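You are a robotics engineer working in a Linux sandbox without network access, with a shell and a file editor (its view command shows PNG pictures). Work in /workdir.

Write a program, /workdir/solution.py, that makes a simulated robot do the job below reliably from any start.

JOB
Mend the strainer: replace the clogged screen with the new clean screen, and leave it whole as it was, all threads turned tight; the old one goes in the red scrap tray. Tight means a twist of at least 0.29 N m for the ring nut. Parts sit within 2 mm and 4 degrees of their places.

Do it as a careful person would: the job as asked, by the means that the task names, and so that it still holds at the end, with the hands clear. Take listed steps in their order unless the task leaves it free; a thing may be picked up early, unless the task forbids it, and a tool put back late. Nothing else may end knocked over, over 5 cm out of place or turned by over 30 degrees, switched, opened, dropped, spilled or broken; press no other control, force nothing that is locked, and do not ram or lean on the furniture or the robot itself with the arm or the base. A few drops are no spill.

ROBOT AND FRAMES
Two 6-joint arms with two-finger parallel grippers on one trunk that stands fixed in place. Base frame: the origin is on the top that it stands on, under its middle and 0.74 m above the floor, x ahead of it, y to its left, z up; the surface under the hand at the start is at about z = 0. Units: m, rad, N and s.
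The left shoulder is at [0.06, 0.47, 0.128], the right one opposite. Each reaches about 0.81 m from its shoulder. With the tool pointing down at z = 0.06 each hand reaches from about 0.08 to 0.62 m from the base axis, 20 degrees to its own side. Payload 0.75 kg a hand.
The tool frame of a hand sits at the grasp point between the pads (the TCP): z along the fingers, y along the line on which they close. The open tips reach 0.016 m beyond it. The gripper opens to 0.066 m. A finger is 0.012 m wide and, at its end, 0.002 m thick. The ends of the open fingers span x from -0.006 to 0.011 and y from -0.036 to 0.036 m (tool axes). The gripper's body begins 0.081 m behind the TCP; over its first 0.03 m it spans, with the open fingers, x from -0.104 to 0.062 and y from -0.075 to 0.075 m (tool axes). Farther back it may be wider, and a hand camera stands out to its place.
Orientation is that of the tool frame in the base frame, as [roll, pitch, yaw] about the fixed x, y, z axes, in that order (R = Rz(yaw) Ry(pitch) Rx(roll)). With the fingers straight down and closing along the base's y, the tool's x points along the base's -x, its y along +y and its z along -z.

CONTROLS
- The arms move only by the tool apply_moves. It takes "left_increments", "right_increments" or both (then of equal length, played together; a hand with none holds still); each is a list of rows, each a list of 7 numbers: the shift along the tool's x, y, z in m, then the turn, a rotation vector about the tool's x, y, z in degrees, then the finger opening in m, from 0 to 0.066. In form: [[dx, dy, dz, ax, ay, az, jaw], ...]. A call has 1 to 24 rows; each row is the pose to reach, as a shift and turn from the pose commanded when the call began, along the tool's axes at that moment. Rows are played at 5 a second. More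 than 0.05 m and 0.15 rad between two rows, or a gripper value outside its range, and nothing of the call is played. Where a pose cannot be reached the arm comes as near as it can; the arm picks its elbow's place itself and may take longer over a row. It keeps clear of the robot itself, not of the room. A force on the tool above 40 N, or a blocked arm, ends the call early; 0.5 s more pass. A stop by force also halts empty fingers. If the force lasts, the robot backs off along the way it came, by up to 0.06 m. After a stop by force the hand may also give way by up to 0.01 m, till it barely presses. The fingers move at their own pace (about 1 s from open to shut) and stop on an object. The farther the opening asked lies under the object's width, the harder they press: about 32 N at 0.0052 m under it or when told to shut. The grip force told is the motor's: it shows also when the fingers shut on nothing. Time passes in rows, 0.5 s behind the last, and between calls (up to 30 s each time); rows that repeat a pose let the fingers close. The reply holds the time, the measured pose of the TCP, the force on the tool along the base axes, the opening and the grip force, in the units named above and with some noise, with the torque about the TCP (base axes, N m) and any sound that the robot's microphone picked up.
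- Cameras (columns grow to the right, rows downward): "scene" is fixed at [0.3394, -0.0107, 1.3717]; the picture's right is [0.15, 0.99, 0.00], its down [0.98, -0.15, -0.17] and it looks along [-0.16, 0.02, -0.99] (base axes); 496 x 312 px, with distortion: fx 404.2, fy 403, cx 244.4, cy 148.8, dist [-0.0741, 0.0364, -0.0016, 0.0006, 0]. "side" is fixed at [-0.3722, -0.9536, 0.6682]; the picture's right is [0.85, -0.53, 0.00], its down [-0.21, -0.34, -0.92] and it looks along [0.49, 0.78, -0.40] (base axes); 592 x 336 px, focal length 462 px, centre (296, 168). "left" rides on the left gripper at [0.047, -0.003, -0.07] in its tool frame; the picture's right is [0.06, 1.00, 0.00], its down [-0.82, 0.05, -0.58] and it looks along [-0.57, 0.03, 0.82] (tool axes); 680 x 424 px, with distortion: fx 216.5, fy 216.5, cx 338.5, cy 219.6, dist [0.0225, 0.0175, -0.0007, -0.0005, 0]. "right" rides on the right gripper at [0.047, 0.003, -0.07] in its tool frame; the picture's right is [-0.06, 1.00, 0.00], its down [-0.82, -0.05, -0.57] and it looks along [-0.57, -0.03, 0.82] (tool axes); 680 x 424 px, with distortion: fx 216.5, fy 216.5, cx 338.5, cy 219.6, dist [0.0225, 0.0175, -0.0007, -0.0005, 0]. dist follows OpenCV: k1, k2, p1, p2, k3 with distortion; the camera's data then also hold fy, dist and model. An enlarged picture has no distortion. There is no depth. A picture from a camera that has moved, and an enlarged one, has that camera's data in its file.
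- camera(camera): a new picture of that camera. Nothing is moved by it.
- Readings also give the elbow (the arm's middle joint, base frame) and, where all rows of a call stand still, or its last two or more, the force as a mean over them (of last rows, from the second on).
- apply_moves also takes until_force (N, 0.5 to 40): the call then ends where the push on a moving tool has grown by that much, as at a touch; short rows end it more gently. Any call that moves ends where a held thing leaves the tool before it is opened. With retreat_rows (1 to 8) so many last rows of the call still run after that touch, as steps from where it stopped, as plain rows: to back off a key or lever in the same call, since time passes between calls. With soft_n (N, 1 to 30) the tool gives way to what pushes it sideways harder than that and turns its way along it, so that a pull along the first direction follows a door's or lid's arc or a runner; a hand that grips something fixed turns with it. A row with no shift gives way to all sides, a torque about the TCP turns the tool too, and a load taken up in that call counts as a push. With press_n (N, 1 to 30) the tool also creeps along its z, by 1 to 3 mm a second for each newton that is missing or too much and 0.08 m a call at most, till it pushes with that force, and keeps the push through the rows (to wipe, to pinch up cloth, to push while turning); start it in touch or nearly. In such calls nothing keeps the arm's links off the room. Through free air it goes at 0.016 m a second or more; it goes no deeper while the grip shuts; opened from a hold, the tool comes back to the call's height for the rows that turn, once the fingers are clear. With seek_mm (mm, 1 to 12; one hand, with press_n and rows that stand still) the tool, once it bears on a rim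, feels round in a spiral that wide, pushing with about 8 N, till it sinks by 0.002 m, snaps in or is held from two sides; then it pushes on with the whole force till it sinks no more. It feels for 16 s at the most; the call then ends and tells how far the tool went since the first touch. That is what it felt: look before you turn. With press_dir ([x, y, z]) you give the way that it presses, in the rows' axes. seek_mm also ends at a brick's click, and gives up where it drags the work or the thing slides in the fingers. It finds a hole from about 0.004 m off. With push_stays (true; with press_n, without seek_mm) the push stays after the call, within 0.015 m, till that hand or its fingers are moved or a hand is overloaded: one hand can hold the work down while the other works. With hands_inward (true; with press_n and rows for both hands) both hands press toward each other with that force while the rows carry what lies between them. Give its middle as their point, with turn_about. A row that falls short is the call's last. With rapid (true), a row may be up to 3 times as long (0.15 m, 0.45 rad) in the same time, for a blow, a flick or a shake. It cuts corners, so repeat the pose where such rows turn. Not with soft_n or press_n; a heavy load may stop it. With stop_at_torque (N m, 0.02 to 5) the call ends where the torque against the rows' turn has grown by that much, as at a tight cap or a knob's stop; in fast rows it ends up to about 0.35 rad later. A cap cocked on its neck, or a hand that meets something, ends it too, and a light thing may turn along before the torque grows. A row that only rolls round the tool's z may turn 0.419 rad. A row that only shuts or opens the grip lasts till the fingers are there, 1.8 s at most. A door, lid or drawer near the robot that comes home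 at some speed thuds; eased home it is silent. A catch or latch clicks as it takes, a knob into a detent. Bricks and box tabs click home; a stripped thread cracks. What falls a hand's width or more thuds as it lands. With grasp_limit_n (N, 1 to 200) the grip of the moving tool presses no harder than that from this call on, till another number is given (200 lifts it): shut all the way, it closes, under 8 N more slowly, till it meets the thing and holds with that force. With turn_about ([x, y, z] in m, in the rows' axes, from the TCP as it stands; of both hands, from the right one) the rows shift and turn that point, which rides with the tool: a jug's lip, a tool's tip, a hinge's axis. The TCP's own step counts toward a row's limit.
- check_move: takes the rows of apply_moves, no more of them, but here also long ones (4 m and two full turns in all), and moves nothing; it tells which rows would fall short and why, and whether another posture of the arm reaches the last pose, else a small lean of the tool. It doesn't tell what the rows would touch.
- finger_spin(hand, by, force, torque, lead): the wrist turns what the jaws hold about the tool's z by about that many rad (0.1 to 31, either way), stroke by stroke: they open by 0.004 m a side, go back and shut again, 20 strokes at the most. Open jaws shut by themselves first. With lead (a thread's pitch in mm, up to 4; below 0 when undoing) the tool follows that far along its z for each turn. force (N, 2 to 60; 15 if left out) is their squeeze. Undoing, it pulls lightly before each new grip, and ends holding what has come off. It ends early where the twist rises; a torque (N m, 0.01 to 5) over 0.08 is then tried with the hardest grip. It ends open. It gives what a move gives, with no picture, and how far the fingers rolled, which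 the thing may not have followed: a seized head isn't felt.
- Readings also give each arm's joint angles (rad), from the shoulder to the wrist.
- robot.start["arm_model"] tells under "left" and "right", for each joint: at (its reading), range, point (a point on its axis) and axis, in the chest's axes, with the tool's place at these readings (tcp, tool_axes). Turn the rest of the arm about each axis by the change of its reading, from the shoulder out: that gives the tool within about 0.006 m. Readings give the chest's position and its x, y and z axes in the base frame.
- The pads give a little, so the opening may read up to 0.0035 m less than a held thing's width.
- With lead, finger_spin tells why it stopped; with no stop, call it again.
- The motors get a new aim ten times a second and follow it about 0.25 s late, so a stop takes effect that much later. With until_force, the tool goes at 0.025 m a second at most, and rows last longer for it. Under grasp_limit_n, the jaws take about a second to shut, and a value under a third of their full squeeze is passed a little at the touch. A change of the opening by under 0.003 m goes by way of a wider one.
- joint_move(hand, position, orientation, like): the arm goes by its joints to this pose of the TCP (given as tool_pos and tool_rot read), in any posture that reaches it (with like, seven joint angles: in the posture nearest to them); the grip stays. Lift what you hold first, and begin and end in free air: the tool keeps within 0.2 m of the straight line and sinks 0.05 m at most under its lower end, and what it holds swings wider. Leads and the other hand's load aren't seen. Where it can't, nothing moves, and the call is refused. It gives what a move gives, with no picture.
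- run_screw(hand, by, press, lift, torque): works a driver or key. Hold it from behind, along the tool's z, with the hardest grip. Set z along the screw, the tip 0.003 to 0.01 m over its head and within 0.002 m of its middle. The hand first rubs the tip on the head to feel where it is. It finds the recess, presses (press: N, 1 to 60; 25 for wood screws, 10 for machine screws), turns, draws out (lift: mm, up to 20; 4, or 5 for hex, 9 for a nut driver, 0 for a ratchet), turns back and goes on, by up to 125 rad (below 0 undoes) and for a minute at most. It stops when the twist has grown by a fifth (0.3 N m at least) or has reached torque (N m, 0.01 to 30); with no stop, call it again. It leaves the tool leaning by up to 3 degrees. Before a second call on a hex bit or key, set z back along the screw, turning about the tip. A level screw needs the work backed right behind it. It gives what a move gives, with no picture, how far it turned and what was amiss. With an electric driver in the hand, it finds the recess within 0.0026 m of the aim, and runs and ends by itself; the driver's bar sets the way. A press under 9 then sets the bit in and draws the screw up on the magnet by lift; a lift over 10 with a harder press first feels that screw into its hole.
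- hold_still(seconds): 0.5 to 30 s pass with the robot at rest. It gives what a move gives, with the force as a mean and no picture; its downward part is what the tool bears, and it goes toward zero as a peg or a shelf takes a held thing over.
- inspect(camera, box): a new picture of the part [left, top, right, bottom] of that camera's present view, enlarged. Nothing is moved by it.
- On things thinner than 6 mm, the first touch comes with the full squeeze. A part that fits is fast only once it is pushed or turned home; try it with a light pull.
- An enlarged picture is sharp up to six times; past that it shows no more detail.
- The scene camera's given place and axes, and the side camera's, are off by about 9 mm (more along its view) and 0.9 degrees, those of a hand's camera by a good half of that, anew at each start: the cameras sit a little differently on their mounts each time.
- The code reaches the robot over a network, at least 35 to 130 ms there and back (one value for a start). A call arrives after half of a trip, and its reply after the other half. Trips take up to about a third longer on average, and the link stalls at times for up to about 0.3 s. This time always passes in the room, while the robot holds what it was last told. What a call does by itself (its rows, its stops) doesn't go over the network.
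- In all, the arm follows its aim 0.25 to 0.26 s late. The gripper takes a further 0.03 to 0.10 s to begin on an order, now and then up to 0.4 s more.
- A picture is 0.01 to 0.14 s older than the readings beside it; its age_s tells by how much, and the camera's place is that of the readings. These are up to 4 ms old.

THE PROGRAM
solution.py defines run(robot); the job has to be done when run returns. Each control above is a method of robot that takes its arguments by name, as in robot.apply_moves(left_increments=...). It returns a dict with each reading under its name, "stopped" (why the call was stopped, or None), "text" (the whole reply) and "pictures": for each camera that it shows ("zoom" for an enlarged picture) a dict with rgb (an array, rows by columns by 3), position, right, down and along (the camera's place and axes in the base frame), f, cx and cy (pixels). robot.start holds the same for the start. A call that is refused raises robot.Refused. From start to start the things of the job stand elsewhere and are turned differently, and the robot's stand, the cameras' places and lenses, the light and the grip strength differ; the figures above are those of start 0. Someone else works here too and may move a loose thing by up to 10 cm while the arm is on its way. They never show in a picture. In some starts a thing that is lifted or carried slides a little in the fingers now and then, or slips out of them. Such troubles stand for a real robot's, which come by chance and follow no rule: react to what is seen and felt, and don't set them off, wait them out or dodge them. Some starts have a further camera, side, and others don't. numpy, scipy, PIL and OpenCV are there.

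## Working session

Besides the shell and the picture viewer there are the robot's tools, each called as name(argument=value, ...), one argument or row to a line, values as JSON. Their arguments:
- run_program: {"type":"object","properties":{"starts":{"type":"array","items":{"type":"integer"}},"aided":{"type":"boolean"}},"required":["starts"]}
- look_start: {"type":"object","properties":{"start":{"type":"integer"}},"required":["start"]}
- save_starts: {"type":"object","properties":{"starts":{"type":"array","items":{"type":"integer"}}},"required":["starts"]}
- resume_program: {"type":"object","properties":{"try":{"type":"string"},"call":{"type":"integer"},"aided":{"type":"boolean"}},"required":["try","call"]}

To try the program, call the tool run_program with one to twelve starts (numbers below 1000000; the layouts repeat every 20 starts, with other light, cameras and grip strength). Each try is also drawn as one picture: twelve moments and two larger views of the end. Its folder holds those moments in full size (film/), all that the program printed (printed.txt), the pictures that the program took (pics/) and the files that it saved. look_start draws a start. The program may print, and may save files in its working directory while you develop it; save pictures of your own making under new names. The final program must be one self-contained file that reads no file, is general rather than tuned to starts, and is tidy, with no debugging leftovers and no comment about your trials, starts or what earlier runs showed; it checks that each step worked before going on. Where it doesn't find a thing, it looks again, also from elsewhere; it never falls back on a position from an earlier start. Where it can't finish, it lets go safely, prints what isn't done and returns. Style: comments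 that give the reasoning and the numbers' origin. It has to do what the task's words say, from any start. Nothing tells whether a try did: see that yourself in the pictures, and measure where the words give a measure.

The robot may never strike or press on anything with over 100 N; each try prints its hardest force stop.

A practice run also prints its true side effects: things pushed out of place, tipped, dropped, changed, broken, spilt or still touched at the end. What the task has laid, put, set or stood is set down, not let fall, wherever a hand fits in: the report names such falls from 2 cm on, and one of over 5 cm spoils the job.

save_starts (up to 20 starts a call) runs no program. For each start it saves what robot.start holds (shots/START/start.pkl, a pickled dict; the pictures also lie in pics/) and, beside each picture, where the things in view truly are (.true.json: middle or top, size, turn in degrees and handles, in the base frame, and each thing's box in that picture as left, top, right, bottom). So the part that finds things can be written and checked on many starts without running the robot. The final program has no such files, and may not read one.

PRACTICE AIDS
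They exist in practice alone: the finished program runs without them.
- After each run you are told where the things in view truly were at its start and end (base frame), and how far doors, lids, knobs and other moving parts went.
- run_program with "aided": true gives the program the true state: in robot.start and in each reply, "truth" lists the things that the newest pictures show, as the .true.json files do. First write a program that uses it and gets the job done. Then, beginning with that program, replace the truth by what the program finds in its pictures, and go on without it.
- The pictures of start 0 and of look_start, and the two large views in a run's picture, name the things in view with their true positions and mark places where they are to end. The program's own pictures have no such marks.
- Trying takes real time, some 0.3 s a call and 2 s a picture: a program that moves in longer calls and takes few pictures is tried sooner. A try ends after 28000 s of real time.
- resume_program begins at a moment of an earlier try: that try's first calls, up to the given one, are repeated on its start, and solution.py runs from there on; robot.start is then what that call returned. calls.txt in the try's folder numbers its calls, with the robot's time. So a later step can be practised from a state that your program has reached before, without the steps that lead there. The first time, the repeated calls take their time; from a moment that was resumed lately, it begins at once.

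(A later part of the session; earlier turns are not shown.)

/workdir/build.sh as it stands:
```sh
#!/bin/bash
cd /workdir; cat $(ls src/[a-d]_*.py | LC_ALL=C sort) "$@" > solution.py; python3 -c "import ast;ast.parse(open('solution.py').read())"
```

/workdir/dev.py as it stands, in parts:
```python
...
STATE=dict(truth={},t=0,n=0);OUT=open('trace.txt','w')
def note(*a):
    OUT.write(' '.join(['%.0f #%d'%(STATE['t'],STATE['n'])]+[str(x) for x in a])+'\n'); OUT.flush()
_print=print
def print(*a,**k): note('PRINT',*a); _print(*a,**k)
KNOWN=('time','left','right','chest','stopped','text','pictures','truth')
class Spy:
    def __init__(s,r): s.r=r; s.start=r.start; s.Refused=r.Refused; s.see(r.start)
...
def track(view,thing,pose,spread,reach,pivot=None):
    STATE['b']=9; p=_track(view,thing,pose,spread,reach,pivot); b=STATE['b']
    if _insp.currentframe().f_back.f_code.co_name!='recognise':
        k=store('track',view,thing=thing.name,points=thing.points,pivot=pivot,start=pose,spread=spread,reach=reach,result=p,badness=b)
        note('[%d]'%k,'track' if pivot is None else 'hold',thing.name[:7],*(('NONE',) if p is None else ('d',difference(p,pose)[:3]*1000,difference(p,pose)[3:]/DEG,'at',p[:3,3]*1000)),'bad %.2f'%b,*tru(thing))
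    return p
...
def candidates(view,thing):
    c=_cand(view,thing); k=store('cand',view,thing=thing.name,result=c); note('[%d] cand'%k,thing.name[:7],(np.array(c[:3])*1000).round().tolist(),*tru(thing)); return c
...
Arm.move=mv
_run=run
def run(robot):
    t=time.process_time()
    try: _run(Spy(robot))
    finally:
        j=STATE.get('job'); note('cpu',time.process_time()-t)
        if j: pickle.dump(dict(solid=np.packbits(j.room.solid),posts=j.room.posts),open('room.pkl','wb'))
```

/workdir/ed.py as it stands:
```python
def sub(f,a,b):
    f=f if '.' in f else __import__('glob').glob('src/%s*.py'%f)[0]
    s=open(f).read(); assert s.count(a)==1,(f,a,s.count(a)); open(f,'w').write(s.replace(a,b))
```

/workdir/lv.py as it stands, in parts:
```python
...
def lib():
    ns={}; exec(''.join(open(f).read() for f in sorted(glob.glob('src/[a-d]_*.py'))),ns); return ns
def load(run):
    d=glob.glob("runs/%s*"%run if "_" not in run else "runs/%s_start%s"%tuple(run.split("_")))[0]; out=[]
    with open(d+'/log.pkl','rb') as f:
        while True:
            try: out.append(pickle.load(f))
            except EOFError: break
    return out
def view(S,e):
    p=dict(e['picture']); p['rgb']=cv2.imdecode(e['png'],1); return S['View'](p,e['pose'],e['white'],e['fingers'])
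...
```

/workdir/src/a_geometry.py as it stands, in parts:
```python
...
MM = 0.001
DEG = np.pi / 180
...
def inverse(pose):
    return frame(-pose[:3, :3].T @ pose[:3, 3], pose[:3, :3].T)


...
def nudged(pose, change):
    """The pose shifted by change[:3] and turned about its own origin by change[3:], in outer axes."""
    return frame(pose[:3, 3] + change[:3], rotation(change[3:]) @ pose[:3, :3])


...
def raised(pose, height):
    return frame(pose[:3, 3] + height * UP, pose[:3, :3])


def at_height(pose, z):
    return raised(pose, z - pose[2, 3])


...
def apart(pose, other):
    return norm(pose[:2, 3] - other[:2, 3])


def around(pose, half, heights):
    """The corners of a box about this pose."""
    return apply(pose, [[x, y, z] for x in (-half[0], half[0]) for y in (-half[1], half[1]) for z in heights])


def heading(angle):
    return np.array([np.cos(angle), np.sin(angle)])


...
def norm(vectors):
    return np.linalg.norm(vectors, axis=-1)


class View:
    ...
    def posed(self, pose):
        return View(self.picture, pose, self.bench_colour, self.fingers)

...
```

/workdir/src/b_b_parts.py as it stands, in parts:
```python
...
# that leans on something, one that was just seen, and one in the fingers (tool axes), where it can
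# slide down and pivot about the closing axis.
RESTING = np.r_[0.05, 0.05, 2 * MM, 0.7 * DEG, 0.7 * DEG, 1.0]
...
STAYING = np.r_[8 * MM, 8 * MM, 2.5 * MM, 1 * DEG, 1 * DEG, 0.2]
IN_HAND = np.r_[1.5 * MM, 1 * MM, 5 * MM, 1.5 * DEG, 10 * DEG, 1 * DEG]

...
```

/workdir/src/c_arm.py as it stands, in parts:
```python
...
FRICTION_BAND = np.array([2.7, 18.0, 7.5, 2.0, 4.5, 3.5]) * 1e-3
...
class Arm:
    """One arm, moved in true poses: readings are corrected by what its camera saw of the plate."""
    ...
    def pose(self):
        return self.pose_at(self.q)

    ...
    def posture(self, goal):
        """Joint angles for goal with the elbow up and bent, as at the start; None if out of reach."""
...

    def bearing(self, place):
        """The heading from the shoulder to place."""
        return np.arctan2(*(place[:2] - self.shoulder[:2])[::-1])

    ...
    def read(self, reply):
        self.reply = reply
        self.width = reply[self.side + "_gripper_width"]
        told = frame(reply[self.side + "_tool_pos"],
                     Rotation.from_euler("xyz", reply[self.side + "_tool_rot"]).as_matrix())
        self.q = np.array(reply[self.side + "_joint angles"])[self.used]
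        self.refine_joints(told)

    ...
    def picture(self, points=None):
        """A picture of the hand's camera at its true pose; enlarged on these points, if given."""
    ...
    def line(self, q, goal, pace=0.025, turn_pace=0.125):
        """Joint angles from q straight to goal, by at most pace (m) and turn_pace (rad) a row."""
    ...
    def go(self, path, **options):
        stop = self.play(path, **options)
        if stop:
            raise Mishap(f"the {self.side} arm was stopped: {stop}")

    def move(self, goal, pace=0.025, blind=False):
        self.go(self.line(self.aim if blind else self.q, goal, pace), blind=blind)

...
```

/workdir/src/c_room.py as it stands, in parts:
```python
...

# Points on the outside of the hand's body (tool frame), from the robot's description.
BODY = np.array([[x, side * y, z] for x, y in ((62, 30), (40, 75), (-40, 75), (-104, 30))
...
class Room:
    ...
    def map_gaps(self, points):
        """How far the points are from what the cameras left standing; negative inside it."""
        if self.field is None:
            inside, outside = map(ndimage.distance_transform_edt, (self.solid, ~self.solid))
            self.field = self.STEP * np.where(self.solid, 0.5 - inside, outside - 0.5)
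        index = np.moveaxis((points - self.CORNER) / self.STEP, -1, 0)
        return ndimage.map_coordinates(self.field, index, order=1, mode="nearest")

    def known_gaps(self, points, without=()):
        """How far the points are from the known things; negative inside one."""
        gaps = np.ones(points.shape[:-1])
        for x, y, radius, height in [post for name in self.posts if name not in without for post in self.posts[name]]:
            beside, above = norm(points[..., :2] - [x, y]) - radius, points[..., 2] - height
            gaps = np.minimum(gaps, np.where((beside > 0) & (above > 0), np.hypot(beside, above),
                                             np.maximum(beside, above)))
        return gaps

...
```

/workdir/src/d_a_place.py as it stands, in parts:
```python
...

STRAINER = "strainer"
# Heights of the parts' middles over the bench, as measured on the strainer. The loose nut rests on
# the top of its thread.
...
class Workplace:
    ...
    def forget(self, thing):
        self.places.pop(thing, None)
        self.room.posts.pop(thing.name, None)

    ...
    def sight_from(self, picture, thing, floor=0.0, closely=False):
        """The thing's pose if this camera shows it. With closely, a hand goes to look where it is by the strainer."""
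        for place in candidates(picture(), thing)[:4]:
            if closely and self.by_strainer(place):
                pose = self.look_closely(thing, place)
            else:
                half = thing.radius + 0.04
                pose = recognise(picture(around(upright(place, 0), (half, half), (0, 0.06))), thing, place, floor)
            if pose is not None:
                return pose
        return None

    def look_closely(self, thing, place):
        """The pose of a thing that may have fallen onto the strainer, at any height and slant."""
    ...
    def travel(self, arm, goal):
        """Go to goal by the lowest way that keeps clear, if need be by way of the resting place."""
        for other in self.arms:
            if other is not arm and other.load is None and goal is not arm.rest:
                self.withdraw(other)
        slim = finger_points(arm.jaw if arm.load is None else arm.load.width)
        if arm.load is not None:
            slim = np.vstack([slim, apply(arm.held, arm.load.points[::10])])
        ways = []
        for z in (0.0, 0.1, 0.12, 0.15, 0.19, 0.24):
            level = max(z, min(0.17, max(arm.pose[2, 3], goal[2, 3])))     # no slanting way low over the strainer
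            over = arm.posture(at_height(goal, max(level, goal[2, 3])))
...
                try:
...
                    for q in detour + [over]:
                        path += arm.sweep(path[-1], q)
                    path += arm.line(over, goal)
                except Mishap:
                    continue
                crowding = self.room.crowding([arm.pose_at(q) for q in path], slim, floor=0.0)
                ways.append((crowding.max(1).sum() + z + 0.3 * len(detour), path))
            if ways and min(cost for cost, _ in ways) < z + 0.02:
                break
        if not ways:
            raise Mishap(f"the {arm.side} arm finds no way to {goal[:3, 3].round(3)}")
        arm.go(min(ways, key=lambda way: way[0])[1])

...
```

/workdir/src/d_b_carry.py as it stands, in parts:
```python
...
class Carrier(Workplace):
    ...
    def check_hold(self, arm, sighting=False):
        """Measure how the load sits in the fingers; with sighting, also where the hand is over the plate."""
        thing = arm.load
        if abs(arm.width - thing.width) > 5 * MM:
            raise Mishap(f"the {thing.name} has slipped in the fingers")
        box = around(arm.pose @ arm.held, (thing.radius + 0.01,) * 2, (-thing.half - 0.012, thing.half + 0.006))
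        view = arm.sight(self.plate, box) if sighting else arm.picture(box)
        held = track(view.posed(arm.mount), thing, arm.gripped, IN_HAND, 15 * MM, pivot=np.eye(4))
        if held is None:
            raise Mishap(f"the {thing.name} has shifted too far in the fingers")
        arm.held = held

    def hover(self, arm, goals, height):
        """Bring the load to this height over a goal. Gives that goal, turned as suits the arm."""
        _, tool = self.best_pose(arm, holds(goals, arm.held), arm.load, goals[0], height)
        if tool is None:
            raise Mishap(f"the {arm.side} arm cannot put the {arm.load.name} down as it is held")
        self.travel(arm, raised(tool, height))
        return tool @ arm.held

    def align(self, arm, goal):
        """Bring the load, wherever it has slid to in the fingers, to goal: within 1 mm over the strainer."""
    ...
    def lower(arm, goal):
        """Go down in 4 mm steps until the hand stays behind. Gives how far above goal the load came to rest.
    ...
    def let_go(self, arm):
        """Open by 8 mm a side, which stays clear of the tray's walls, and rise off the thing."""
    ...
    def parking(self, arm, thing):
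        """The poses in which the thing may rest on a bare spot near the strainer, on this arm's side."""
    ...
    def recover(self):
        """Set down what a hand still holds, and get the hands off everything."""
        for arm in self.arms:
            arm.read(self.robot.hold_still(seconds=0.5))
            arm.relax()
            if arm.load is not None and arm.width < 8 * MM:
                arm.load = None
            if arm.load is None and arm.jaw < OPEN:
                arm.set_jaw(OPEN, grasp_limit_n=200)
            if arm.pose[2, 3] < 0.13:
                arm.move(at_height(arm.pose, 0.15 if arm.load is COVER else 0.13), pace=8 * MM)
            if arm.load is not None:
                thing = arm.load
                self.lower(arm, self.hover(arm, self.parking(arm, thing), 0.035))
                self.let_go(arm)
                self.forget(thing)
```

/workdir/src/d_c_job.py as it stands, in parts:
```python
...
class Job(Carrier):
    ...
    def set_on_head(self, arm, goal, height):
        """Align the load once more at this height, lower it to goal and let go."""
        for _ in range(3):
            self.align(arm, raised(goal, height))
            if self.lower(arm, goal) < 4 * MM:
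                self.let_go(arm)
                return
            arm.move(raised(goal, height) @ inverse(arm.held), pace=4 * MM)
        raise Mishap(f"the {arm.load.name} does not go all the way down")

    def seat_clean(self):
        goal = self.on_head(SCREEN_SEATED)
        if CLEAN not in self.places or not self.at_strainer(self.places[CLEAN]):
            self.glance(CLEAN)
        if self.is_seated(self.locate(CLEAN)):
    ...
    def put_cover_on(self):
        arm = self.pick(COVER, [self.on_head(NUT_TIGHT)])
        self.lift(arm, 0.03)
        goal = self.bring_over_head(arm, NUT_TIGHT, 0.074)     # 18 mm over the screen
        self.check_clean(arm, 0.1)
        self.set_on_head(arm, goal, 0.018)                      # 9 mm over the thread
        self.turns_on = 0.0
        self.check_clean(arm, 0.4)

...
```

run_program(
  starts=[5,1,3,6,7,9],
  aided=true,
)

```text
start 5: the program ran to its end; ended at 453 s after 300 calls; force stops 0; side effects: none; picture: runs/018_start5/film.png
truly, at the start (base frame, m): clean screen middle [0.117, -0.081, 0.028], turned -134.0 degrees; strainer bowl middle [0.2, 0.03, 0.071], turned -90.0 degrees; ring nut middle [0.2, 0.03, 0.046], turned -90.0 degrees; clogged screen middle [0.2, 0.03, 0.066], turned -90.0 degrees; red scrap tray top [0.35, -0.26, 0.004], turned -93.0 degrees; leaflet middle [0.355, 0.079, 0.133], turned -88.0 degrees; scrap tray middle [0.35, -0.26, 0.018], turned -93.0 degrees; descaler tub middle [0.585, -0.215, 0.048], turned -99.0 degrees; spring tub middle [0.51, -0.42, 0.03], turned -106.0 degrees; gaskets carton middle [0.605, -0.34, 0.025], turned -93.0 degrees; sealant bottle middle [0.445, 0.39, 0.051], turned -77.0 degrees; washer tub middle [0.495,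 -0.51, 0.022], turned -109.0 degrees; oil bottle middle [0.57, 0.345, 0.061], turned -79.0 degrees; hose tails carton middle [0.6, -0.49, 0.03], turned -86.0 degrees
truly, at the end (base frame, m): clean screen middle [0.117, -0.081, 0.028], turned -134.0 degrees; strainer bowl middle [0.12, 0.175, 0.029], turned -75.0 degrees; ring nut middle [0.119, 0.176, 0.009], turned -176.0 degrees; clogged screen middle [0.351, -0.255, 0.032], turned 46.0 degrees; red scrap tray top [0.351, -0.259, 0.004], turned -93.0 degrees; scrap tray middle [0.351, -0.259, 0.018], turned -93.0 degrees; leaflet middle [0.355, 0.079, 0.133], turned -88.0 degrees; sealant bottle middle [0.445, 0.39, 0.051], turned -77.0 degrees; o-ring tub middle [0.44, 0.475, 0.028], turned -74.0 degrees; spring tub middle [0.51, -0.42, 0.03], turned -106.0 degrees; grease tin middle [0.43, 0.57, 0.024], turned -71.0 degrees; oil bottle middle [0.57, 0.345, 0.061], turned -79.0 degrees
Trying again: the left arm finds no way to [ 0.1 -0.1  0.1].
Trying again: the left arm finds no way to [ 0.1 -0.1  0.1].
Trying again: the left arm finds no way to [ 0.1 -0.1  0.1].
Trying again: the left arm finds no way to [ 0.1 -0.1  0.1].
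Trying again: the left arm finds no way to [ 0.1 -0.1  0.1].
Trying again: the left arm finds no way to [ 0.1 -0.1  0.1].
Trying again: the left arm finds no way to [ 0.1 -0.1  0.1].
Trying again: the left arm finds no way to [ 0.1 -0.1  0.1].
Trying again: the left arm finds no way to [ 0.1 -0.1  0.1].
Trying again: the left arm finds no way to [ 0.1 -0.1  0.1].
Trying again: the left arm finds no way to [ 0.1 -0.1  0.1].
Trying again: the left arm finds no way to [ 0.1 -0.1  0.1].
Trying again: the left arm finds no way to [ 0.1 -0.1  0.1].
Trying again: the left arm finds no way to [ 0.1 -0.1  0.1].
Trying again: the left arm finds no way to [ 0.1 -0.1  0.1].
Trying again: the left arm finds no way to [ 0.1 -0.1  0.1].
Stopped, as too many mishaps. Not done: the clean screen is not known to be seated; the ring nut has not been tightened on it.

start 1: the program ran to its end; ended at 811 s after 498 calls; force stops 0; side effects: none; picture: runs/018_start1/film.png
truly, at the start (base frame, m): clean screen middle [0.11, -0.044, 0.028], turned 11.0 degrees; strainer bowl middle [0.2, 0.08, 0.071], turned -90.0 degrees; ring nut middle [0.2, 0.08, 0.046], turned -90.0 degrees; clogged screen middle [0.2, 0.08, 0.066], turned -90.0 degrees; red scrap tray top [0.141, -0.176, 0.004], turned -98.0 degrees; leaflet middle [0.395, 0.039, 0.133], turned -81.0 degrees; scrap tray middle [0.141, -0.176, 0.018], turned -98.0 degrees; descaler tub middle [0.585, -0.165, 0.048], turned -99.0 degrees; spring tub middle [0.51, -0.37, 0.03], turned -106.0 degrees; sealant bottle middle [0.445, 0.44, 0.051], turned -77.0 degrees; gaskets carton middle [0.605, -0.29, 0.025], turned -93.0 degrees; washer tub middle [0.495, -0.46, 0.022], turned -109.0 degrees; o-ring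 tub middle [0.44, 0.525, 0.028], turned -74.0 degrees
truly, at the end (base frame, m): clean screen middle [0.2, 0.079, 0.066], turned -128.0 degrees; strainer bowl middle [0.2, 0.079, 0.071], turned 90.0 degrees; ring nut middle [0.2, 0.08, 0.046], turned -51.0 degrees; clogged screen middle [0.146, -0.17, 0.032], turned 76.0 degrees; red scrap tray top [0.141, -0.176, 0.004], turned -98.0 degrees; scrap tray middle [0.141, -0.176, 0.018], turned -98.0 degrees; sealant bottle middle [0.445, 0.44, 0.051], turned -77.0 degrees; leaflet middle [0.395, 0.039, 0.133], turned -81.0 degrees; spring tub middle [0.51, -0.37, 0.03], turned -106.0 degrees; o-ring tub middle [0.44, 0.525, 0.028], turned -74.0 degrees; washer tub middle [0.495, -0.46, 0.022], turned -109.0 degrees
Done: the clean screen is in, the nut is tight and the clogged screen is in the tray.

start 3: the program ran to its end; ended at 941 s after 600 calls; force stops 0; side effects: none; picture: runs/018_start3/film.png
truly, at the start (base frame, m): clean screen middle [0.189, -0.199, 0.028], turned -10.0 degrees; strainer bowl middle [0.15, 0.03, 0.071], turned -90.0 degrees; ring nut middle [0.15, 0.03, 0.046], turned -90.0 degrees; clogged screen middle [0.15, 0.03, 0.066], turned -90.0 degrees; red scrap tray top [0.3, -0.26, 0.004], turned -93.0 degrees; leaflet middle [0.402, 0.056, 0.133], turned -91.0 degrees; spring tub middle [0.46, -0.42, 0.03], turned -106.0 degrees; washer tub middle [0.445, -0.51, 0.022], turned -109.0 degrees; hose tails carton middle [0.55, -0.49, 0.03], turned -86.0 degrees; gaskets carton middle [0.555, -0.34, 0.025], turned -93.0 degrees; scrap tray middle [0.3, -0.26, 0.018], turned -93.0 degrees; descaler tub middle [0.535, -0.215, 0.048], turned -99.0 degrees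; sealant bottle middle [0.395, 0.39, 0.051], turned -77.0 degrees; oil bottle middle [0.52, 0.345, 0.061], turned -79.0 degrees
truly, at the end (base frame, m): clean screen middle [0.15, 0.03, 0.066], turned -6.0 degrees; strainer bowl middle [0.15, 0.03, 0.071], turned 90.0 degrees; ring nut middle [0.15, 0.03, 0.046], turned -15.0 degrees; clogged screen middle [0.301, -0.259, 0.032], turned 14.0 degrees; red scrap tray top [0.3, -0.26, 0.004], turned -93.0 degrees; scrap tray middle [0.3, -0.26, 0.018], turned -93.0 degrees; sealant bottle middle [0.395, 0.39, 0.051], turned -77.0 degrees; o-ring tub middle [0.39, 0.475, 0.028], turned -74.0 degrees; leaflet middle [0.437, 0.069, 0.133], turned -83.0 degrees; spring tub middle [0.46, -0.42, 0.03], turned -106.0 degrees; oil bottle middle [0.52, 0.345, 0.061], turned -79.0 degrees; washer tub middle [0.445, -0.51, 0.022], turned -109.0 degrees; descaler tub middle [0.535, -0.215, 0.048], turned -99.0 degrees
Trying again: the bowl with its nut does not go all the way down.
Trying again: the bowl with its nut is no longer where it was.
Done: the clean screen is in, the nut is tight and the clogged screen is in the tray.

start 6: the program ran to its end; ended at 401 s after 249 calls; force stops 0; side effects: none; picture: runs/018_start6/film.png
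truly, at the start (base frame, m): clean screen middle [0.278, -0.011, 0.028], turned 174.0 degrees; strainer bowl middle [0.2, 0.08, 0.071], turned -90.0 degrees; ring nut middle [0.2, 0.08, 0.046], turned -90.0 degrees; clogged screen middle [0.2, 0.08, 0.066], turned -90.0 degrees; red scrap tray top [0.35, -0.21, 0.004], turned -93.0 degrees; leaflet middle [0.477, 0.121, 0.133], turned -105.0 degrees; scrap tray middle [0.35, -0.21, 0.018], turned -93.0 degrees; descaler tub middle [0.585, -0.165, 0.048], turned -99.0 degrees; spring tub middle [0.51, -0.37, 0.03], turned -106.0 degrees; sealant bottle middle [0.445, 0.44, 0.051], turned -77.0 degrees; gaskets carton middle [0.605, -0.29, 0.025], turned -93.0 degrees; oil bottle middle [0.57, 0.395, 0.061], turned -79.0 degrees; washer tub middle [0.495, -0.46, 0.022], turned -109.0 degrees
truly, at the end (base frame, m): clean screen middle [0.278, -0.011, 0.028], turned 174.0 degrees; strainer bowl middle [0.071, 0.169, 0.029], turned -104.0 degrees; ring nut middle [0.071, 0.17, 0.009], turned 165.0 degrees; clogged screen middle [0.2, 0.08, 0.066], turned -90.0 degrees; red scrap tray top [0.35, -0.21, 0.004], turned -93.0 degrees; scrap tray middle [0.35, -0.21, 0.018], turned -93.0 degrees; sealant bottle middle [0.445, 0.44, 0.051], turned -77.0 degrees; leaflet middle [0.477, 0.121, 0.133], turned -105.0 degrees; o-ring tub middle [0.44, 0.525, 0.028], turned -74.0 degrees; spring tub middle [0.51, -0.37, 0.03], turned -106.0 degrees; oil bottle middle [0.57, 0.395, 0.061], turned -79.0 degrees; washer tub middle [0.495, -0.46, 0.022], turned -109.0 degrees
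Trying again: the right arm finds no way to [0.2 0.1 0.1].
Trying again: the right arm finds no way to [0.2 0.1 0.1].
Trying again: the right arm finds no way to [0.2 0.1 0.1].
Trying again: the right arm finds no way to [0.2 0.1 0.1].
Trying again: the right arm finds no way to [0.2 0.1 0.1].
Trying again: the right arm finds no way to [0.2 0.1 0.1].
Trying again: the right arm finds no way to [0.2 0.1 0.1].
Trying again: the right arm finds no way to [0.2 0.1 0.1].
Trying again: the right arm finds no way to [0.2 0.1 0.1].
Trying again: the right arm finds no way to [0.2 0.1 0.1].
Trying again: the right arm finds no way to [0.2 0.1 0.1].
Trying again: the right arm finds no way to [0.2 0.1 0.1].
Trying again: the right arm finds no way to [0.2 0.1 0.1].
Trying again: the right arm finds no way to [0.2 0.1 0.1].
Trying again: the right arm finds no way to [0.2 0.1 0.1].
Trying again: the right arm finds no way to [0.2 0.1 0.1].
Stopped, as too many mishaps. Not done: the clogged screen is not in the tray; the clean screen is not known to be seated; the ring nut has not been tightened on it.

start 7: the program ran to its end; ended at 454 s after 295 calls; force stops 0; side effects: none; picture: runs/018_start7/film.png
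truly, at the start (base frame, m): clean screen middle [0.15, -0.126, 0.028], turned -91.0 degrees; strainer bowl middle [0.2, 0.08, 0.071], turned -90.0 degrees; ring nut middle [0.2, 0.08, 0.046], turned -90.0 degrees; clogged screen middle [0.2, 0.08, 0.066], turned -90.0 degrees; red scrap tray top [0.35, -0.21, 0.004], turned -93.0 degrees; leaflet middle [0.413, 0.121, 0.133], turned -95.0 degrees; scrap tray middle [0.35, -0.21, 0.018], turned -93.0 degrees; descaler tub middle [0.585, -0.165, 0.048], turned -99.0 degrees; spring tub middle [0.51, -0.37, 0.03], turned -106.0 degrees; sealant bottle middle [0.445, 0.44, 0.051], turned -77.0 degrees; oil bottle middle [0.57, 0.395, 0.061], turned -79.0 degrees; gaskets carton middle [0.605, -0.29, 0.025], turned -93.0 degrees; washer tub middle [0.495, -0.46, 0.022], turned -109.0 degrees
truly, at the end (base frame, m): clean screen middle [0.15, -0.126, 0.028], turned -91.0 degrees; strainer bowl middle [0.072, 0.17, 0.029], turned -105.0 degrees; ring nut middle [0.072, 0.171, 0.009], turned 163.0 degrees; clogged screen middle [0.354, -0.21, 0.032], turned 134.0 degrees; red scrap tray top [0.35, -0.21, 0.004], turned -93.0 degrees; leaflet middle [0.413, 0.121, 0.133], turned -95.0 degrees; scrap tray middle [0.35, -0.21, 0.018], turned -93.0 degrees; sealant bottle middle [0.445, 0.44, 0.051], turned -77.0 degrees; spring tub middle [0.51, -0.37, 0.03], turned -106.0 degrees; o-ring tub middle [0.44, 0.525, 0.028], turned -74.0 degrees; washer tub middle [0.495, -0.46, 0.022], turned -109.0 degrees
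Trying again: the left arm finds no way to [ 0.2 -0.1  0.1].
Trying again: the left arm finds no way to [ 0.2 -0.1  0.1].
Trying again: the left arm finds no way to [ 0.2 -0.1  0.1].
Trying again: the left arm finds no way to [ 0.2 -0.1  0.1].
Trying again: the left arm finds no way to [ 0.2 -0.1  0.1].
Trying again: the left arm finds no way to [ 0.2 -0.1  0.1].
Trying again: the left arm finds no way to [ 0.2 -0.1  0.1].
Trying again: the left arm finds no way to [ 0.2 -0.1  0.1].
Trying again: the left arm finds no way to [ 0.2 -0.1  0.1].
Trying again: the left arm finds no way to [ 0.2 -0.1  0.1].
Trying again: the left arm finds no way to [ 0.2 -0.1  0.1].
Trying again: the left arm finds no way to [ 0.2 -0.1  0.1].
Trying again: the left arm finds no way to [ 0.2 -0.1  0.1].
Trying again: the left arm finds no way to [ 0.2 -0.1  0.1].
Trying again: the left arm finds no way to [ 0.2 -0.1  0.1].
Trying again: the left arm finds no way to [ 0.2 -0.1  0.1].
Stopped, as too many mishaps. Not done: the clean screen is not known to be seated; the ring nut has not been tightened on it.

start 9: the program ran to its end; ended at 788 s after 443 calls; force stops 0; side effects: none; picture: runs/018_start9/film.png
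truly, at the start (base frame, m): clean screen middle [0.047, 0.092, 0.028], turned -39.0 degrees; strainer bowl middle [0.2, 0.08, 0.071], turned -90.0 degrees; ring nut middle [0.2, 0.08, 0.046], turned -90.0 degrees; clogged screen middle [0.2, 0.08, 0.066], turned -90.0 degrees; red scrap tray top [0.35, -0.21, 0.004], turned -93.0 degrees; leaflet middle [0.385, 0.132, 0.133], turned -100.0 degrees; scrap tray middle [0.35, -0.21, 0.018], turned -93.0 degrees; descaler tub middle [0.585, -0.165, 0.048], turned -99.0 degrees; sealant bottle middle [0.445, 0.44, 0.051], turned -77.0 degrees; spring tub middle [0.51, -0.37, 0.03], turned -106.0 degrees; gaskets carton middle [0.605, -0.29, 0.025], turned -93.0 degrees; oil bottle middle [0.57, 0.395, 0.061], turned -79.0 degrees; o-ring tub middle [0.44, 0.525, 0.028], turned -74.0 degrees; washer tub middle [0.495, -0.46, 0.022], turned -109.0 degrees
truly, at the end (base frame, m): clean screen middle [0.2, 0.08, 0.066], turned 79.0 degrees; strainer bowl middle [0.2, 0.08, 0.071], turned -93.0 degrees; ring nut middle [0.2, 0.08, 0.046], turned 121.0 degrees; clogged screen middle [0.353, -0.209, 0.032], turned -61.0 degrees; red scrap tray top [0.35, -0.21, 0.004], turned -93.0 degrees; leaflet middle [0.385, 0.132, 0.133], turned -100.0 degrees; scrap tray middle [0.35, -0.21, 0.018], turned -93.0 degrees; spring tub middle [0.51, -0.37, 0.03], turned -106.0 degrees; o-ring tub middle [0.44, 0.525, 0.028], turned -74.0 degrees; washer tub middle [0.495, -0.46, 0.022], turned -109.0 degrees
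Done: the clean screen is in, the nut is tight and the clogged screen is in the tray.
```

```bash
cd /workdir && cat > tv.py <<'EOF'
"""tv.py run... : when things that should stay moved (truth)"""
import lv,sys
for r in sys.argv[1:]:
    last={}
    for i,e in enumerate(lv.load(r)):
        for n,t in e['truth'].items():
            if n in('ring nut','strainer bowl','clean screen','clogged screen','red scrap tray'): continue
            c=[round(x*1000) for x in t['centre']]
            if n in last and max(abs(a-b) for a,b in zip(c,last[n][0]))>1: print(r,'log',last[n][1],'-',i,'call',last[n][2],'-',e['n'],n,last[n][0],c)
            last[n]=(c,i,e['n'])
EOF
python tv.py 018_3 018_1 018_9; python sm.py 018_start1 018_start3 018_start9; grep -A200 "== put_cover_on" runs/018_start3/trace.txt | grep -v "settle" | cut -c1-150 | head -48
```

```text
018_3 log 92 - 93 call 409 - 412 leaflet [402, 56, 133] [436, 69, 133]
018_start1 t=811 cal=44 grip=34 sights<3:0/58 short=0.4 -1.0 -1.0 5.3 5.1 -0.7 wind=['0.6 0.64 turns 3.12'] travelmiss=12
   holdmax [1.3, 1.0, 1.2, 0.6, 4.2, 0.2] bad>.3: [] NONE: []
   ring ['[-0.  65.5 95.8]', '[ 89.6 105.  122.4]']
018_start3 t=940 cal=44 grip=33 sights<3:4/60 short=-0.2 1.7 -0.9 5.7 5.4 5.5 1.9 0.4 wind=['0.6 0.62 turns 3.01'] travelmiss=10
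   holdmax [2.7, 0.7, 2.8, 0.5, 3.9, 0.0] bad>.3: ['18:clean=0.41', '36:scrap=0.40', '38:clean=0.44', '56:clean=0.41', '91:bowl=0.42'] NONE: ['12:recog:scrap', '13:recog:scrap', '15:recog:scrap', '35:recog:scrap', '87:recog:bowl', '88:recog:bowl', '89:recog:bowl', '93:track:bowl', '94:recog:bowl']
   ring ['[31.2 56.4 87.7]', '[32.7 47.2 86.1]', '[ 79.9 100.2 119.9]']
    566 #378 PRINT Trying again: the bowl with its nut does not go all the way down.
    624 #412 PRINT Trying again: the bowl with its nut is no longer where it was.
018_start9 t=788 cal=44 grip=34 sights<3:0/46 short=-0.1 -0.4 -1.0 0.3 wind=['0.6 0.61 turns 3.14'] travelmiss=12
   holdmax [1.3, 0.7, 1.0, 1.1, 3.9, 0.0] bad>.3: ['50:clean=0.43', '51:clean=0.40'] NONE: []
   ring ['[25.  57.2 91.3]', '[ 92.2 104.2 121.3]']
428 #261 == put_cover_on
439 #263 travel right [  93.1 -145.3  103.9] yaw 180 pitch 0 miss [-0.7 -1.4 -0.8]
439 #264 [66] track bowl wi d [0.9 0.4 0.3] [0.  0.1 0.5] at [  93.9 -144.5    9.2] bad 0.06 true [  87. -149.    9.] 0
442 #267 [67] track bowl wi d [-0.4 -0.1  0.1] [-0.   0.1 -0.3] at [  93.5 -144.6    9.4] bad 0.07 true [  87. -149.    9.] 0
445 #270 [68] track bowl wi d [ 0.3 -0.2 -0. ] [-0.   0.1 -0.5] at [  93.8 -144.8    9.3] bad 0.06 true [  87. -149.    9.] 0
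452 #275 jaw right [  93.6 -146.    41.8] yaw -180 pitch 0 w 41.8 32.5
454 #277 [69] hold bowl wi d [-1.7 -0.7  0.2] [ 0.5 -2.6  0. ] at [-1.5 -0.7 37.7] bad 0.02 true [  87. -149.   35.] 0
459 #278 travel right [152.1  33.1 157.8] yaw 166 pitch 3 miss [ 1.5  0.9 -2.4]
463 #283    sight 6 [2.7 1.3 0.4] [ 0.3 -0.   0.1] 
463 #283 [70] hold bowl wi d [-1.6 -0.7  0.3] [ 0.5 -2.4  0. ] at [-1.4 -0.7 37.8] bad 0.02 true [151.  30. 120.] 3
463 #284 ring [31.2 56.4 87.7]
469 #289    sight 6 [-0.2 -0.3 -0.4] [-0.  -0.1 -0.1] 
469 #289 [71] hold bowl wi d [-1.5 -0.6  0.2] [ 0.5 -2.3  0. ] at [-1.3 -0.6 37.7] bad 0.04 true [153.  30.  62.] 3
474 #294    sight 6 [ 0.1 -0.1 -0.1] [-0.  0.  0.] 
474 #294 [72] hold bowl wi d [-1.5 -0.6  0.2] [ 0.5 -2.3  0. ] at [-1.4 -0.6 37.7] bad 0.04 true [153.  31.  63.] 2
476 #297    sight 6 [0.1 0.3 0.2] [ 0.1 -0.   0. ] 
476 #297 [73] hold bowl wi d [-1.5 -0.7  0.2] [ 0.5 -2.3  0. ] at [-1.4 -0.7 37.8] bad 0.04 true [152.  31.  65.] 3
482 #302    sight 6 [-0.1 -0.4 -0.1] [-0.  0.  0.] 
482 #302 [74] hold bowl wi d [-1.5 -0.6  0.4] [ 0.5 -2.3  0. ] at [-1.4 -0.6 37.9] bad 0.03 true [152.  31.  64.] 3
486 #307    sight 6 [0.2 0.5 0.1] [ 0. -0.  0.] 
486 #307 [75] hold bowl wi d [-1.6 -0.6  0.4] [ 0.5 -2.4  0. ] at [-1.4 -0.6 37.9] bad 0.03 true [153.  33.  65.] 3
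489 #309       lag -3.3 z 102.6 [-2.2, -8.5, -6.2]
491 #310       lag 2.9 z 104.8 [-3.2, -19.0, -4.8]
492 #311       lag -0.4 z 97.5 [1.2, 8.5, 0.9]
494 #312       lag -1.1 z 92.8 [1.5, 4.4, -1.1]
495 #313       lag -0.3 z 89.6 [3.5, 18.0, 5.3]
497 #314       lag 3.7 z 89.6 [-0.9, -11.2, -2.1]
498 #315 lower short 5.7 miss [-0.2 -1.4]
504 #321    sight 6 [-0.1 -0.3 -0.3] [ 0. -0. -0.] 
504 #321 [76] hold bowl wi d [-2.5 -0.4  0.8] [ 0.4 -3.7  0. ] at [-2.4 -0.4 38.4] bad 0.02 true [152.  31.  63.] 3
509 #326    sight 6 [-0.1  0.1  0.1] [-0.  0. -0.] 
509 #326 [77] hold bowl wi d [-2.6 -0.4  0.9] [ 0.4 -3.8  0. ] at [-2.4 -0.4 38.4] bad 0.03 true [153.  31.  65.] 4
514 #331    sight 6 [-0.  -0.   0.3] [0. 0. 0.] 
514 #331 [78] hold bowl wi d [-2.5 -0.3  0.7] [ 0.3 -3.7  0. ] at [-2.4 -0.3 38.2] bad 0.02 true [152.  32.  65.] 4
519 #336    sight 6 [ 0.2  0.  -0.3] [ 0. -0. -0.] 
519 #336 [79] hold bowl wi d [-2.7 -0.   1. ] [ 0.1 -3.9  0. ] at [-2.5 -0.  38.5] bad 0.02 true [153.  31.  69.] 4
523 #340    sight 6 [-0.2 -0.1  0.1] [-0.  0.  0.] 
523 #340 [80] hold bowl wi d [-2.7 -0.   1. ] [ 0.1 -3.9  0. ] at [-2.5 -0.  38.5] bad 0.03 true [153.  31.  66.] 4
526 #342       lag -1.8 z 100.8 [2.1, 16.3, 3.2]
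527 #343       lag -1.2 z 97.4 [-2.6, -11.7, -4.7]
528 #344       lag -0.4 z 94.2 [-3.5, -14.7, -6.0]
530 #345       lag -0.3 z 90.3 [-0.6, 4.7, 1.3]
531 #346       lag 3.5 z 90.0 [-1.8, -1.8, 2.8]
532 #347       lag 7.4 z 89.9 [-0.6, 0.7, 5.4]
534 #348 lower short 5.4 miss [ 1.  -1.8]
537 #351    sight 6 [-0.1  0.1 -0.1] [-0. -0. -0.] 
537 #351 [81] hold bowl wi d [-2.2  0.6  0.5] [-0.4 -3.3  0. ] at [-2.1  0.6 38. ] bad 0.03 true [153.  30.  64.] 4
542 #356    sight 6 [-0.   0.   0.1] [-0. -0.  0.] 
```

```bash
cd /workdir && python - <<'EOF'
import lv
L=lv.load('018_3')
print(L[69]['truth']['ring nut'])
for i in (68,69,70,71,75,80): print(i,[( [round(x*1000,1) for x in L[i]['truth'][n]['centre']],L[i]['truth'][n].get('tilt')) for n in('ring nut','strainer bowl')])
EOF
grep -A200 "PRINT Trying again: the bowl with its nut does" runs/018_start3/trace.txt | grep -v "settle\|  lag" | cut -c1-150 | head -22; python lv.py 018_3 3 420 68 69 75 87 91 93
```

```text
{'name': 'ring nut', 'centre': [0.087, -0.149, 0.035], 'size': [0.059, 0.059, 0.018], 'yaw': 12.0, 'tilt': 0, 'foot_top_z': [0.026, 0.044]}
68 [([87.0, -149.0, 9.0], 0), ([87.0, -148.0, 29.0], 0)]
69 [([87.0, -149.0, 35.0], 0), ([87.0, -149.0, 60.0], 0)]
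70 [([151.0, 30.0, 120.0], 3), ([149.0, 30.0, 145.0], 3)]
71 [([153.0, 30.0, 62.0], 3), ([151.0, 30.0, 87.0], 3)]
75 [([153.0, 33.0, 65.0], 3), ([151.0, 33.0, 90.0], 3)]
80 [([153.0, 31.0, 66.0], 4), ([152.0, 32.0, 91.0], 4)]
566 #378 PRINT Trying again: the bowl with its nut does not go all the way down.
566 #378 == recover
582 #385 travel right [ 112.7 -167.1   77.1] yaw -15 pitch 4 miss [-1.3  0.8 -2.9]
600 #397 lower short 1.9 miss [ 0.8 -3.3]
601 #398 jaw right [ 112.6 -164.    44.4] yaw -15 pitch 4 w 59.2 0.0
605 #400 jaw right [ 111.7 -164.4  108.7] yaw -16 pitch 4 w 66.0 0.1
605 #401 [86] cand bowl wi [[349.0, 68.0], [353.0, 200.0], [335.0, -87.0]] true [ 109. -166.    9.] 0
605 #402 [87] recog bowl wi NONE bad 0.68 true [ 109. -166.    9.] 0
605 #403 [88] recog bowl wi NONE bad 0.84 true [ 109. -166.    9.] 0
605 #404 [89] recog bowl wi NONE bad 0.53 true [ 109. -166.    9.] 0
605 #405 [90] cand bowl wi [[354.0, -100.0]] true [ 109. -166.    9.] 0
605 #406 [91] recog bowl wi [ 376.  -118.2    9.1] 0 bad 0.42 true [ 109. -166.    9.] 0
605 #406 == seat_clean
611 #407 travel right [ 200. -300.  300.] yaw -0 pitch 0 miss [ 0.1  2.2 -1.3]
615 #408 travel left [152.6  33.3 150. ] yaw -78 pitch 0 miss [-0.  -1.4  2.6]
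615 #409    sight 8 [ 0.   0.6 -0.2] [ 0. -0. -0.] 
615 #409 [92] track clean s d [0.1 0.5 0.2] [-0.1 -0.   0.7] at [152.6  33.9  66.2] bad 0.02 true [150.  30.  66.] 0
615 #409 == put_cover_on
620 #410 travel left [200. 300. 300.] yaw -0 pitch 0 miss [ 2.5 -1.5 -1.3]
624 #411 travel right [ 376.  -118.1  104.1] yaw 60 pitch 30 miss [0.4 0.6 5.7]
624 #412 [93] track bowl wi NONE bad 9.00 true [ 109. -166.    9.] 0
624 #412 [94] recog bowl wi NONE bad 9.00 true [ 109. -166.    9.] 0
```

View /workdir/v/m.png

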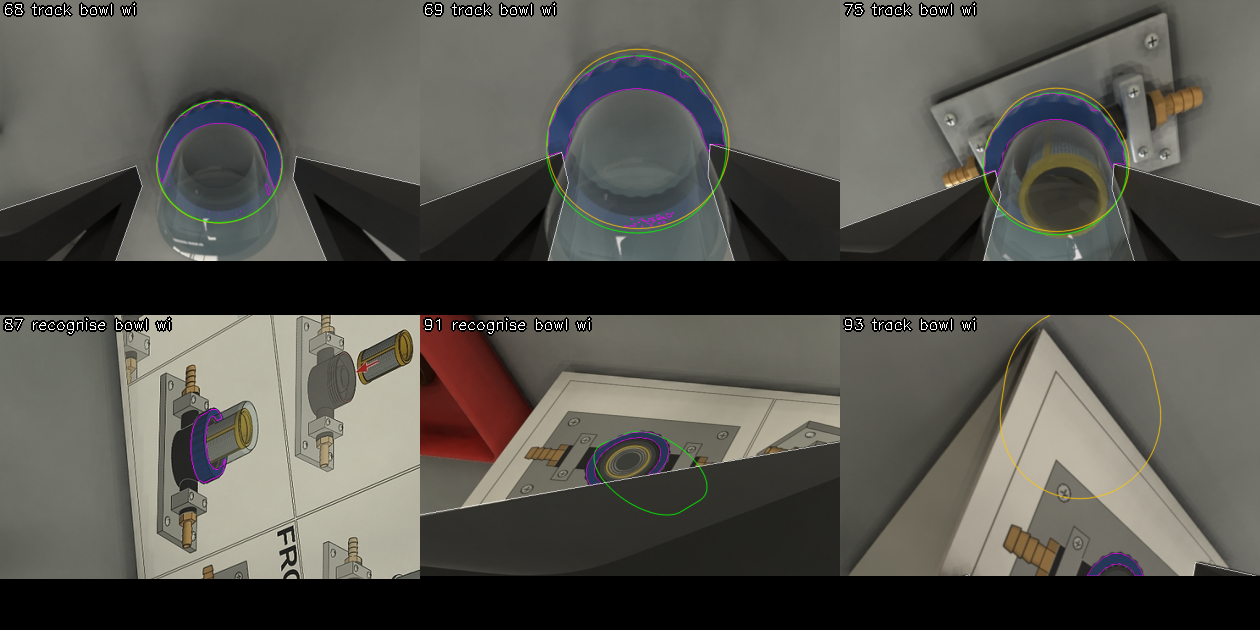

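```bash
cd /workdir && cat > t8.py <<'EOF'
import glob,re,numpy as np,sys
def nums(s): return [float(x) for x in re.findall(r'-?\d+\.?\d*',s)]
for d in sorted(sum([glob.glob('runs/%s*'%a) for a in sys.argv[1:]],[])):
    try: L=open(d+'/trace.txt').read().split('\n')
    except: continue
    head=None;out=[];H=[]
    for l in L:
        if 'track bowl' in l and head is None and 'true' in l: head=np.array(nums(l.split('true')[1])[:2])
        if ' travel ' in l: yaw=np.radians(nums(l.split('yaw')[1])[0]); side=l.split('travel ')[1][0]; H=[]
        if ' hold ' in l and ' d ' in l and 'true' in l:
            n=nums(l.split(' d ')[1]); t=nums(l.split('true')[1]); x=-np.array([np.cos(yaw),np.sin(yaw)]); y=np.array([-np.sin(yaw),np.cos(yaw)]); e=np.array(t[:2])-head
            H.append((l.split(' hold ')[1][:5],n[0],n[1],n[2],n[4],e@x,e@y,t[3],np.linalg.norm(e)))
        if 'lower short' in l and H and H[-1][-1]<8:
            h=H[-1]; out.append('%s %s d(%.1f,%.1f,%.1f) tilt%.1f true(%.1f,%.1f) t%d short %s'%(side,*h[:8],l.split('short ')[1].split()[0]))
    for o in out: print(d[5:].replace('start',''),o)
EOF
python t8.py 015 016 017 018
```

```text
015_4 l clean d(0.5,0.4,-1.4) tilt1.4 true(0.2,-1.0) t1 short -0.9
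015_4 l bowl  d(0.0,-0.7,-0.1) tilt-0.2 true(-0.7,-1.2) t0 short 0.2
016_0 l clean d(0.8,0.1,0.9) tilt3.9 true(1.2,-0.7) t4 short -2.2
016_0 l bowl  d(0.0,0.5,-0.0) tilt-0.1 true(-1.0,-0.2) t1 short 0.0
016_11 l clean d(0.5,-0.3,-0.6) tilt3.2 true(1.0,-1.0) t2 short -1.4
016_11 l bowl  d(-0.3,-0.5,0.1) tilt-0.7 true(-1.2,-0.7) t1 short -0.3
016_8 l clean d(-0.0,-0.4,0.5) tilt1.6 true(-1.0,1.0) t2 short -1.1
016_8 l bowl  d(0.2,-0.2,-0.4) tilt-0.3 true(1.9,0.5) t1 short 4.5
016_8 l bowl  d(-0.4,0.7,-1.0) tilt-1.0 true(1.0,0.2) t0 short 7.1
016_8 l bowl  d(-0.2,1.0,-0.6) tilt-0.8 true(1.9,0.5) t1 short 0.5
017_13 l clean d(0.4,-0.3,1.9) tilt2.3 true(-0.2,-1.0) t2 short -2.2
017_13 l bowl  d(1.2,0.5,0.1) tilt1.5 true(-0.1,-3.2) t1 short 5.6
017_13 l bowl  d(1.8,0.7,0.3) tilt2.4 true(-1.0,-0.3) t1 short 0.3
017_14 l clean d(0.7,0.2,1.7) tilt4.4 true(1.0,-0.0) t3 short -3.3
017_14 l bowl  d(-0.2,0.1,-1.0) tilt-0.5 true(0.0,1.0) t1 short 0.8
017_5 l clean d(0.2,0.3,0.0) tilt1.6 true(1.0,-0.0) t1 short 5.6
017_5 l clean d(0.2,0.3,0.0) tilt1.6 true(2.0,1.0) t1 short -0.9
017_5 l bowl  d(6.9,0.6,-1.6) tilt9.9 true(1.0,-0.0) t11 short 6.4
017_5 l bowl  d(6.8,0.8,-1.5) tilt9.7 true(2.0,-0.0) t11 short 5.7
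017_5 l bowl  d(5.1,-0.3,0.1) tilt7.2 true(2.0,1.0) t10 short 3.1
017_8 l clean d(-0.7,-0.0,-1.8) tilt-2.6 true(0.0,1.0) t2 short 0.6
017_8 l bowl  d(-4.3,-2.3,-1.8) tilt-6.3 true(0.7,1.2) t2 short -0.8
018_1 l clean d(0.1,0.1,0.7) tilt0.6 true(-0.5,1.9) t1 short -1.0
018_1 l bowl  d(-0.6,-0.7,-0.1) tilt-0.9 true(0.4,2.2) t2 short 5.3
018_1 l bowl  d(-1.1,-0.5,-0.0) tilt-1.6 true(0.4,2.2) t2 short 5.1
018_1 l bowl  d(-1.3,-0.6,-0.1) tilt-1.9 true(0.7,1.2) t2 short -0.7
018_3 r clean d(0.2,0.1,0.3) tilt1.4 true(-0.7,1.2) t1 short -0.9
018_3 r bowl  d(-1.6,-0.6,0.4) tilt-2.4 true(2.2,-3.6) t3 short 5.7
018_3 r bowl  d(-2.7,-0.0,1.0) tilt-3.9 true(2.7,-1.7) t4 short 5.4
018_3 r bowl  d(-2.3,0.6,0.5) tilt-3.3 true(1.7,-1.5) t3 short 5.5
018_3 r bowl  d(-0.9,0.0,-0.8) tilt-1.3 true(1.9,-0.5) t1 short 0.4
018_9 l clean d(0.0,0.5,-0.7) tilt0.7 true(0.0,0.0) t1 short -1.0
018_9 l bowl  d(-0.5,-0.3,-0.5) tilt-1.0 true(0.0,0.0) t1 short 0.3
```

```bash
cd /workdir && python - <<'EOF'
from ed import sub
sub('d_a','''            level = max(z, min(0.17, max(arm.pose[2, 3], goal[2, 3])))     # no slanting way low over the strainer
            over = arm.posture(at_height(goal, max(level, goal[2, 3])))
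            for detour in ([], [arm.posture(at_height(arm.rest, max(level, 0.15)))]) if over is not None else ():
                try:
                    path = arm.line(arm.q, at_height(arm.pose, max(level, arm.pose[2, 3])))
''','''            over = arm.posture(arm.overhead(goal, z))
            for detour in ([], [arm.posture(at_height(arm.rest, max(z, 0.15)))]) if over is not None else ():
                try:
                    path = arm.line(arm.q, arm.overhead(arm.pose, z))
''')
sub('d_a',"(0.0, 0.1, 0.12, 0.15, 0.19, 0.24)","(0.0, 0.1, 0.12, 0.14, 0.165, 0.2, 0.24)")
sub('c_arm','''    def bearing(self''','''    def overhead(self, pose, z):
        """The pose raised to the height z, or as far toward it as the arm reaches."""
        for height in np.arange(z, pose[2, 3], -0.01):
            if self.posture(at_height(pose, height)) is not None:
                return at_height(pose, height)
        return pose

    def bearing(self''')
sub('d_b','''                self.let_go(arm)
                self.forget(thing)''','''                self.let_go(arm)''')
sub('d_b','''                thing = arm.load
                self.lower(arm, self.hover(arm, self.parking(arm, thing), 0.035))''','''                self.lower(arm, self.hover(arm, self.parking(arm, arm.load), 0.035))''')
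sub('d_a','''        for place in candidates(picture(), thing)[:4]:
            if closely''','''        places = [place for place in candidates(picture(), thing) if not self.room.is_built_up(place)]
        for place in places[:4]:
            if closely''')
sub('d_a','''            if pose is not None:
                return pose
        return None

    def look_closely''','''            if pose is not None and not self.room.is_built_up(pose[:2, 3]):
                return pose
        return None

    def look_closely''')
sub('c_room','''    def known_gaps(''','''    def is_built_up(self, place):
        """Whether something tall stands there. A part that shows there is a print on the leaflet."""
        return STRAINER in self.posts and self.map_gaps(np.array([[*place, 0.13]]))[0] < -0.01

    def known_gaps(''')
sub('d_a','''STRAINER = "strainer"
''','')
sub('c_room','''# Points on the outside of the hand's body''','''STRAINER = "strainer"
# Points on the outside of the hand's body''')
sub('d_b','''        held = track(view.posed(arm.mount), thing, arm.gripped, IN_HAND, 15 * MM, pivot=np.eye(4))
        if held is None:
''','''        for spread in (IN_HAND, PIVOTED):
            held = track(view.posed(arm.mount), thing, arm.gripped, spread, 15 * MM, pivot=np.eye(4))
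            if held is not None and apart(held, arm.gripped) < 3 * MM and held[:3, 2] @ arm.gripped[:3, 2] > 0.998:
                break
        if held is None:
''')
sub('b_b','''IN_HAND = np.r_[1.5 * MM, 1 * MM, 5 * MM, 1.5 * DEG, 10 * DEG, 1 * DEG]''','''IN_HAND = np.r_[2 * MM, 1 * MM, 5 * MM, 1 * DEG, 1 * DEG, 1 * DEG]
PIVOTED = np.r_[1.5 * MM, 1 * MM, 5 * MM, 1.5 * DEG, 10 * DEG, 1 * DEG]''')
sub('b_b','''slide down and pivot about the closing axis.''','''slide down and, if it has met something, pivot about the closing axis.''')
sub('d_c','''        """Align the load once more at this height, lower it to goal and let go."""
        for _ in range(3):
            self.align(arm, raised(goal, height))
            if self.lower(arm, goal) < 4 * MM:
                self.let_go(arm)
                return
            arm.move(raised(goal, height) @ inverse(arm.held), pace=4 * MM)
''','''        """Align the load once more at this height, lower it to goal and let go.

        The bowl goes in only within 2 mm, else it stays 5.5 mm high on the rim: then feel around.
        """
        shifts = [np.r_[2 * MM * heading(angle * DEG), 0, 0, 0, 0] for angle in (0, 120, 240, 60, 180, 300)]
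        for shift in [np.zeros(6)] * 2 + shifts:
            place = nudged(goal, shift)
            self.align(arm, raised(place, height))
            if self.lower(arm, place) < 4 * MM:
                self.let_go(arm)
                return
            arm.move(raised(place, height) @ inverse(arm.held), pace=4 * MM)
''')
sub('d_c',"self.set_on_head(arm, goal, 0.018)                      # 9 mm over the thread","self.set_on_head(arm, goal, 0.014)                      # 5 mm over the thread")
sub('dev.py',"def print(*a,**k): note('PRINT',*a); _print(*a,**k)","""def print(*a,**k):
    note('PRINT',*a); STATE['p']=STATE.get('p',0)+1
    if STATE['p']<5 or not a[0].startswith('Try'): _print(*a,**k)""")
sub('dev.py',"_run=run",'''_play=Arm.play; PL=[]
def play(a,path,blind=False,band=FRICTION_BAND,**o):
    q0,aim0=a.q,a.aim; r=_play(a,path,blind,band,**o) if band is not FRICTION_BAND else _play(a,path,blind,**o)
    PL.append(dict(side=a.side,q0=q0,aim0=aim0,path=np.array(path),q=a.q,aim=a.aim,blind=blind,band=band,stop=r,load=a.load and a.load.name,jaw=a.jaw,n=STATE['n'])); return r
Arm.play=play
_run=run''')
sub('dev.py',"        if j: pickle","        pickle.dump(PL,open('play.pkl','wb'))\n        if j: pickle")
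EOF
./build.sh dev.py; cat > t9.py <<'EOF'
import lv,pickle,numpy as np,glob,cv2,sys
S=lv.lib(); ims=[]
for d in sorted(sum([glob.glob('runs/%s*'%a) for a in sys.argv[1:]],[])):
    r=pickle.load(open(d+'/room.pkl','rb')); solid=np.unpackbits(r['solid'])[:90*120*32].reshape(90,120,32)
    im=cv2.cvtColor((255-solid[:,:,13]*120-solid[:,:,3]*80).astype(np.uint8),cv2.COLOR_GRAY2BGR); im=cv2.resize(im,None,fx=2.5,fy=2.5,interpolation=0)
    for n,ps in r['posts'].items():
        for x,y,rad,h in ps: cv2.circle(im,(int((y+.605)*250),int((x+.205)*250)),int(rad*250),(0,0,255) if 'tray' in n else (255,0,0),1)
    cv2.putText(im,d[5:],(3,12),0,.4,(0,255,0)); ims.append(im)
while len(ims)%4: ims.append(ims[0]*0)
cv2.imwrite('v/m.png',np.vstack([np.hstack(ims[k:k+4]) for k in range(0,len(ims),4)]))
EOF
python t9.py 017 018
```

```text
(no output)
```

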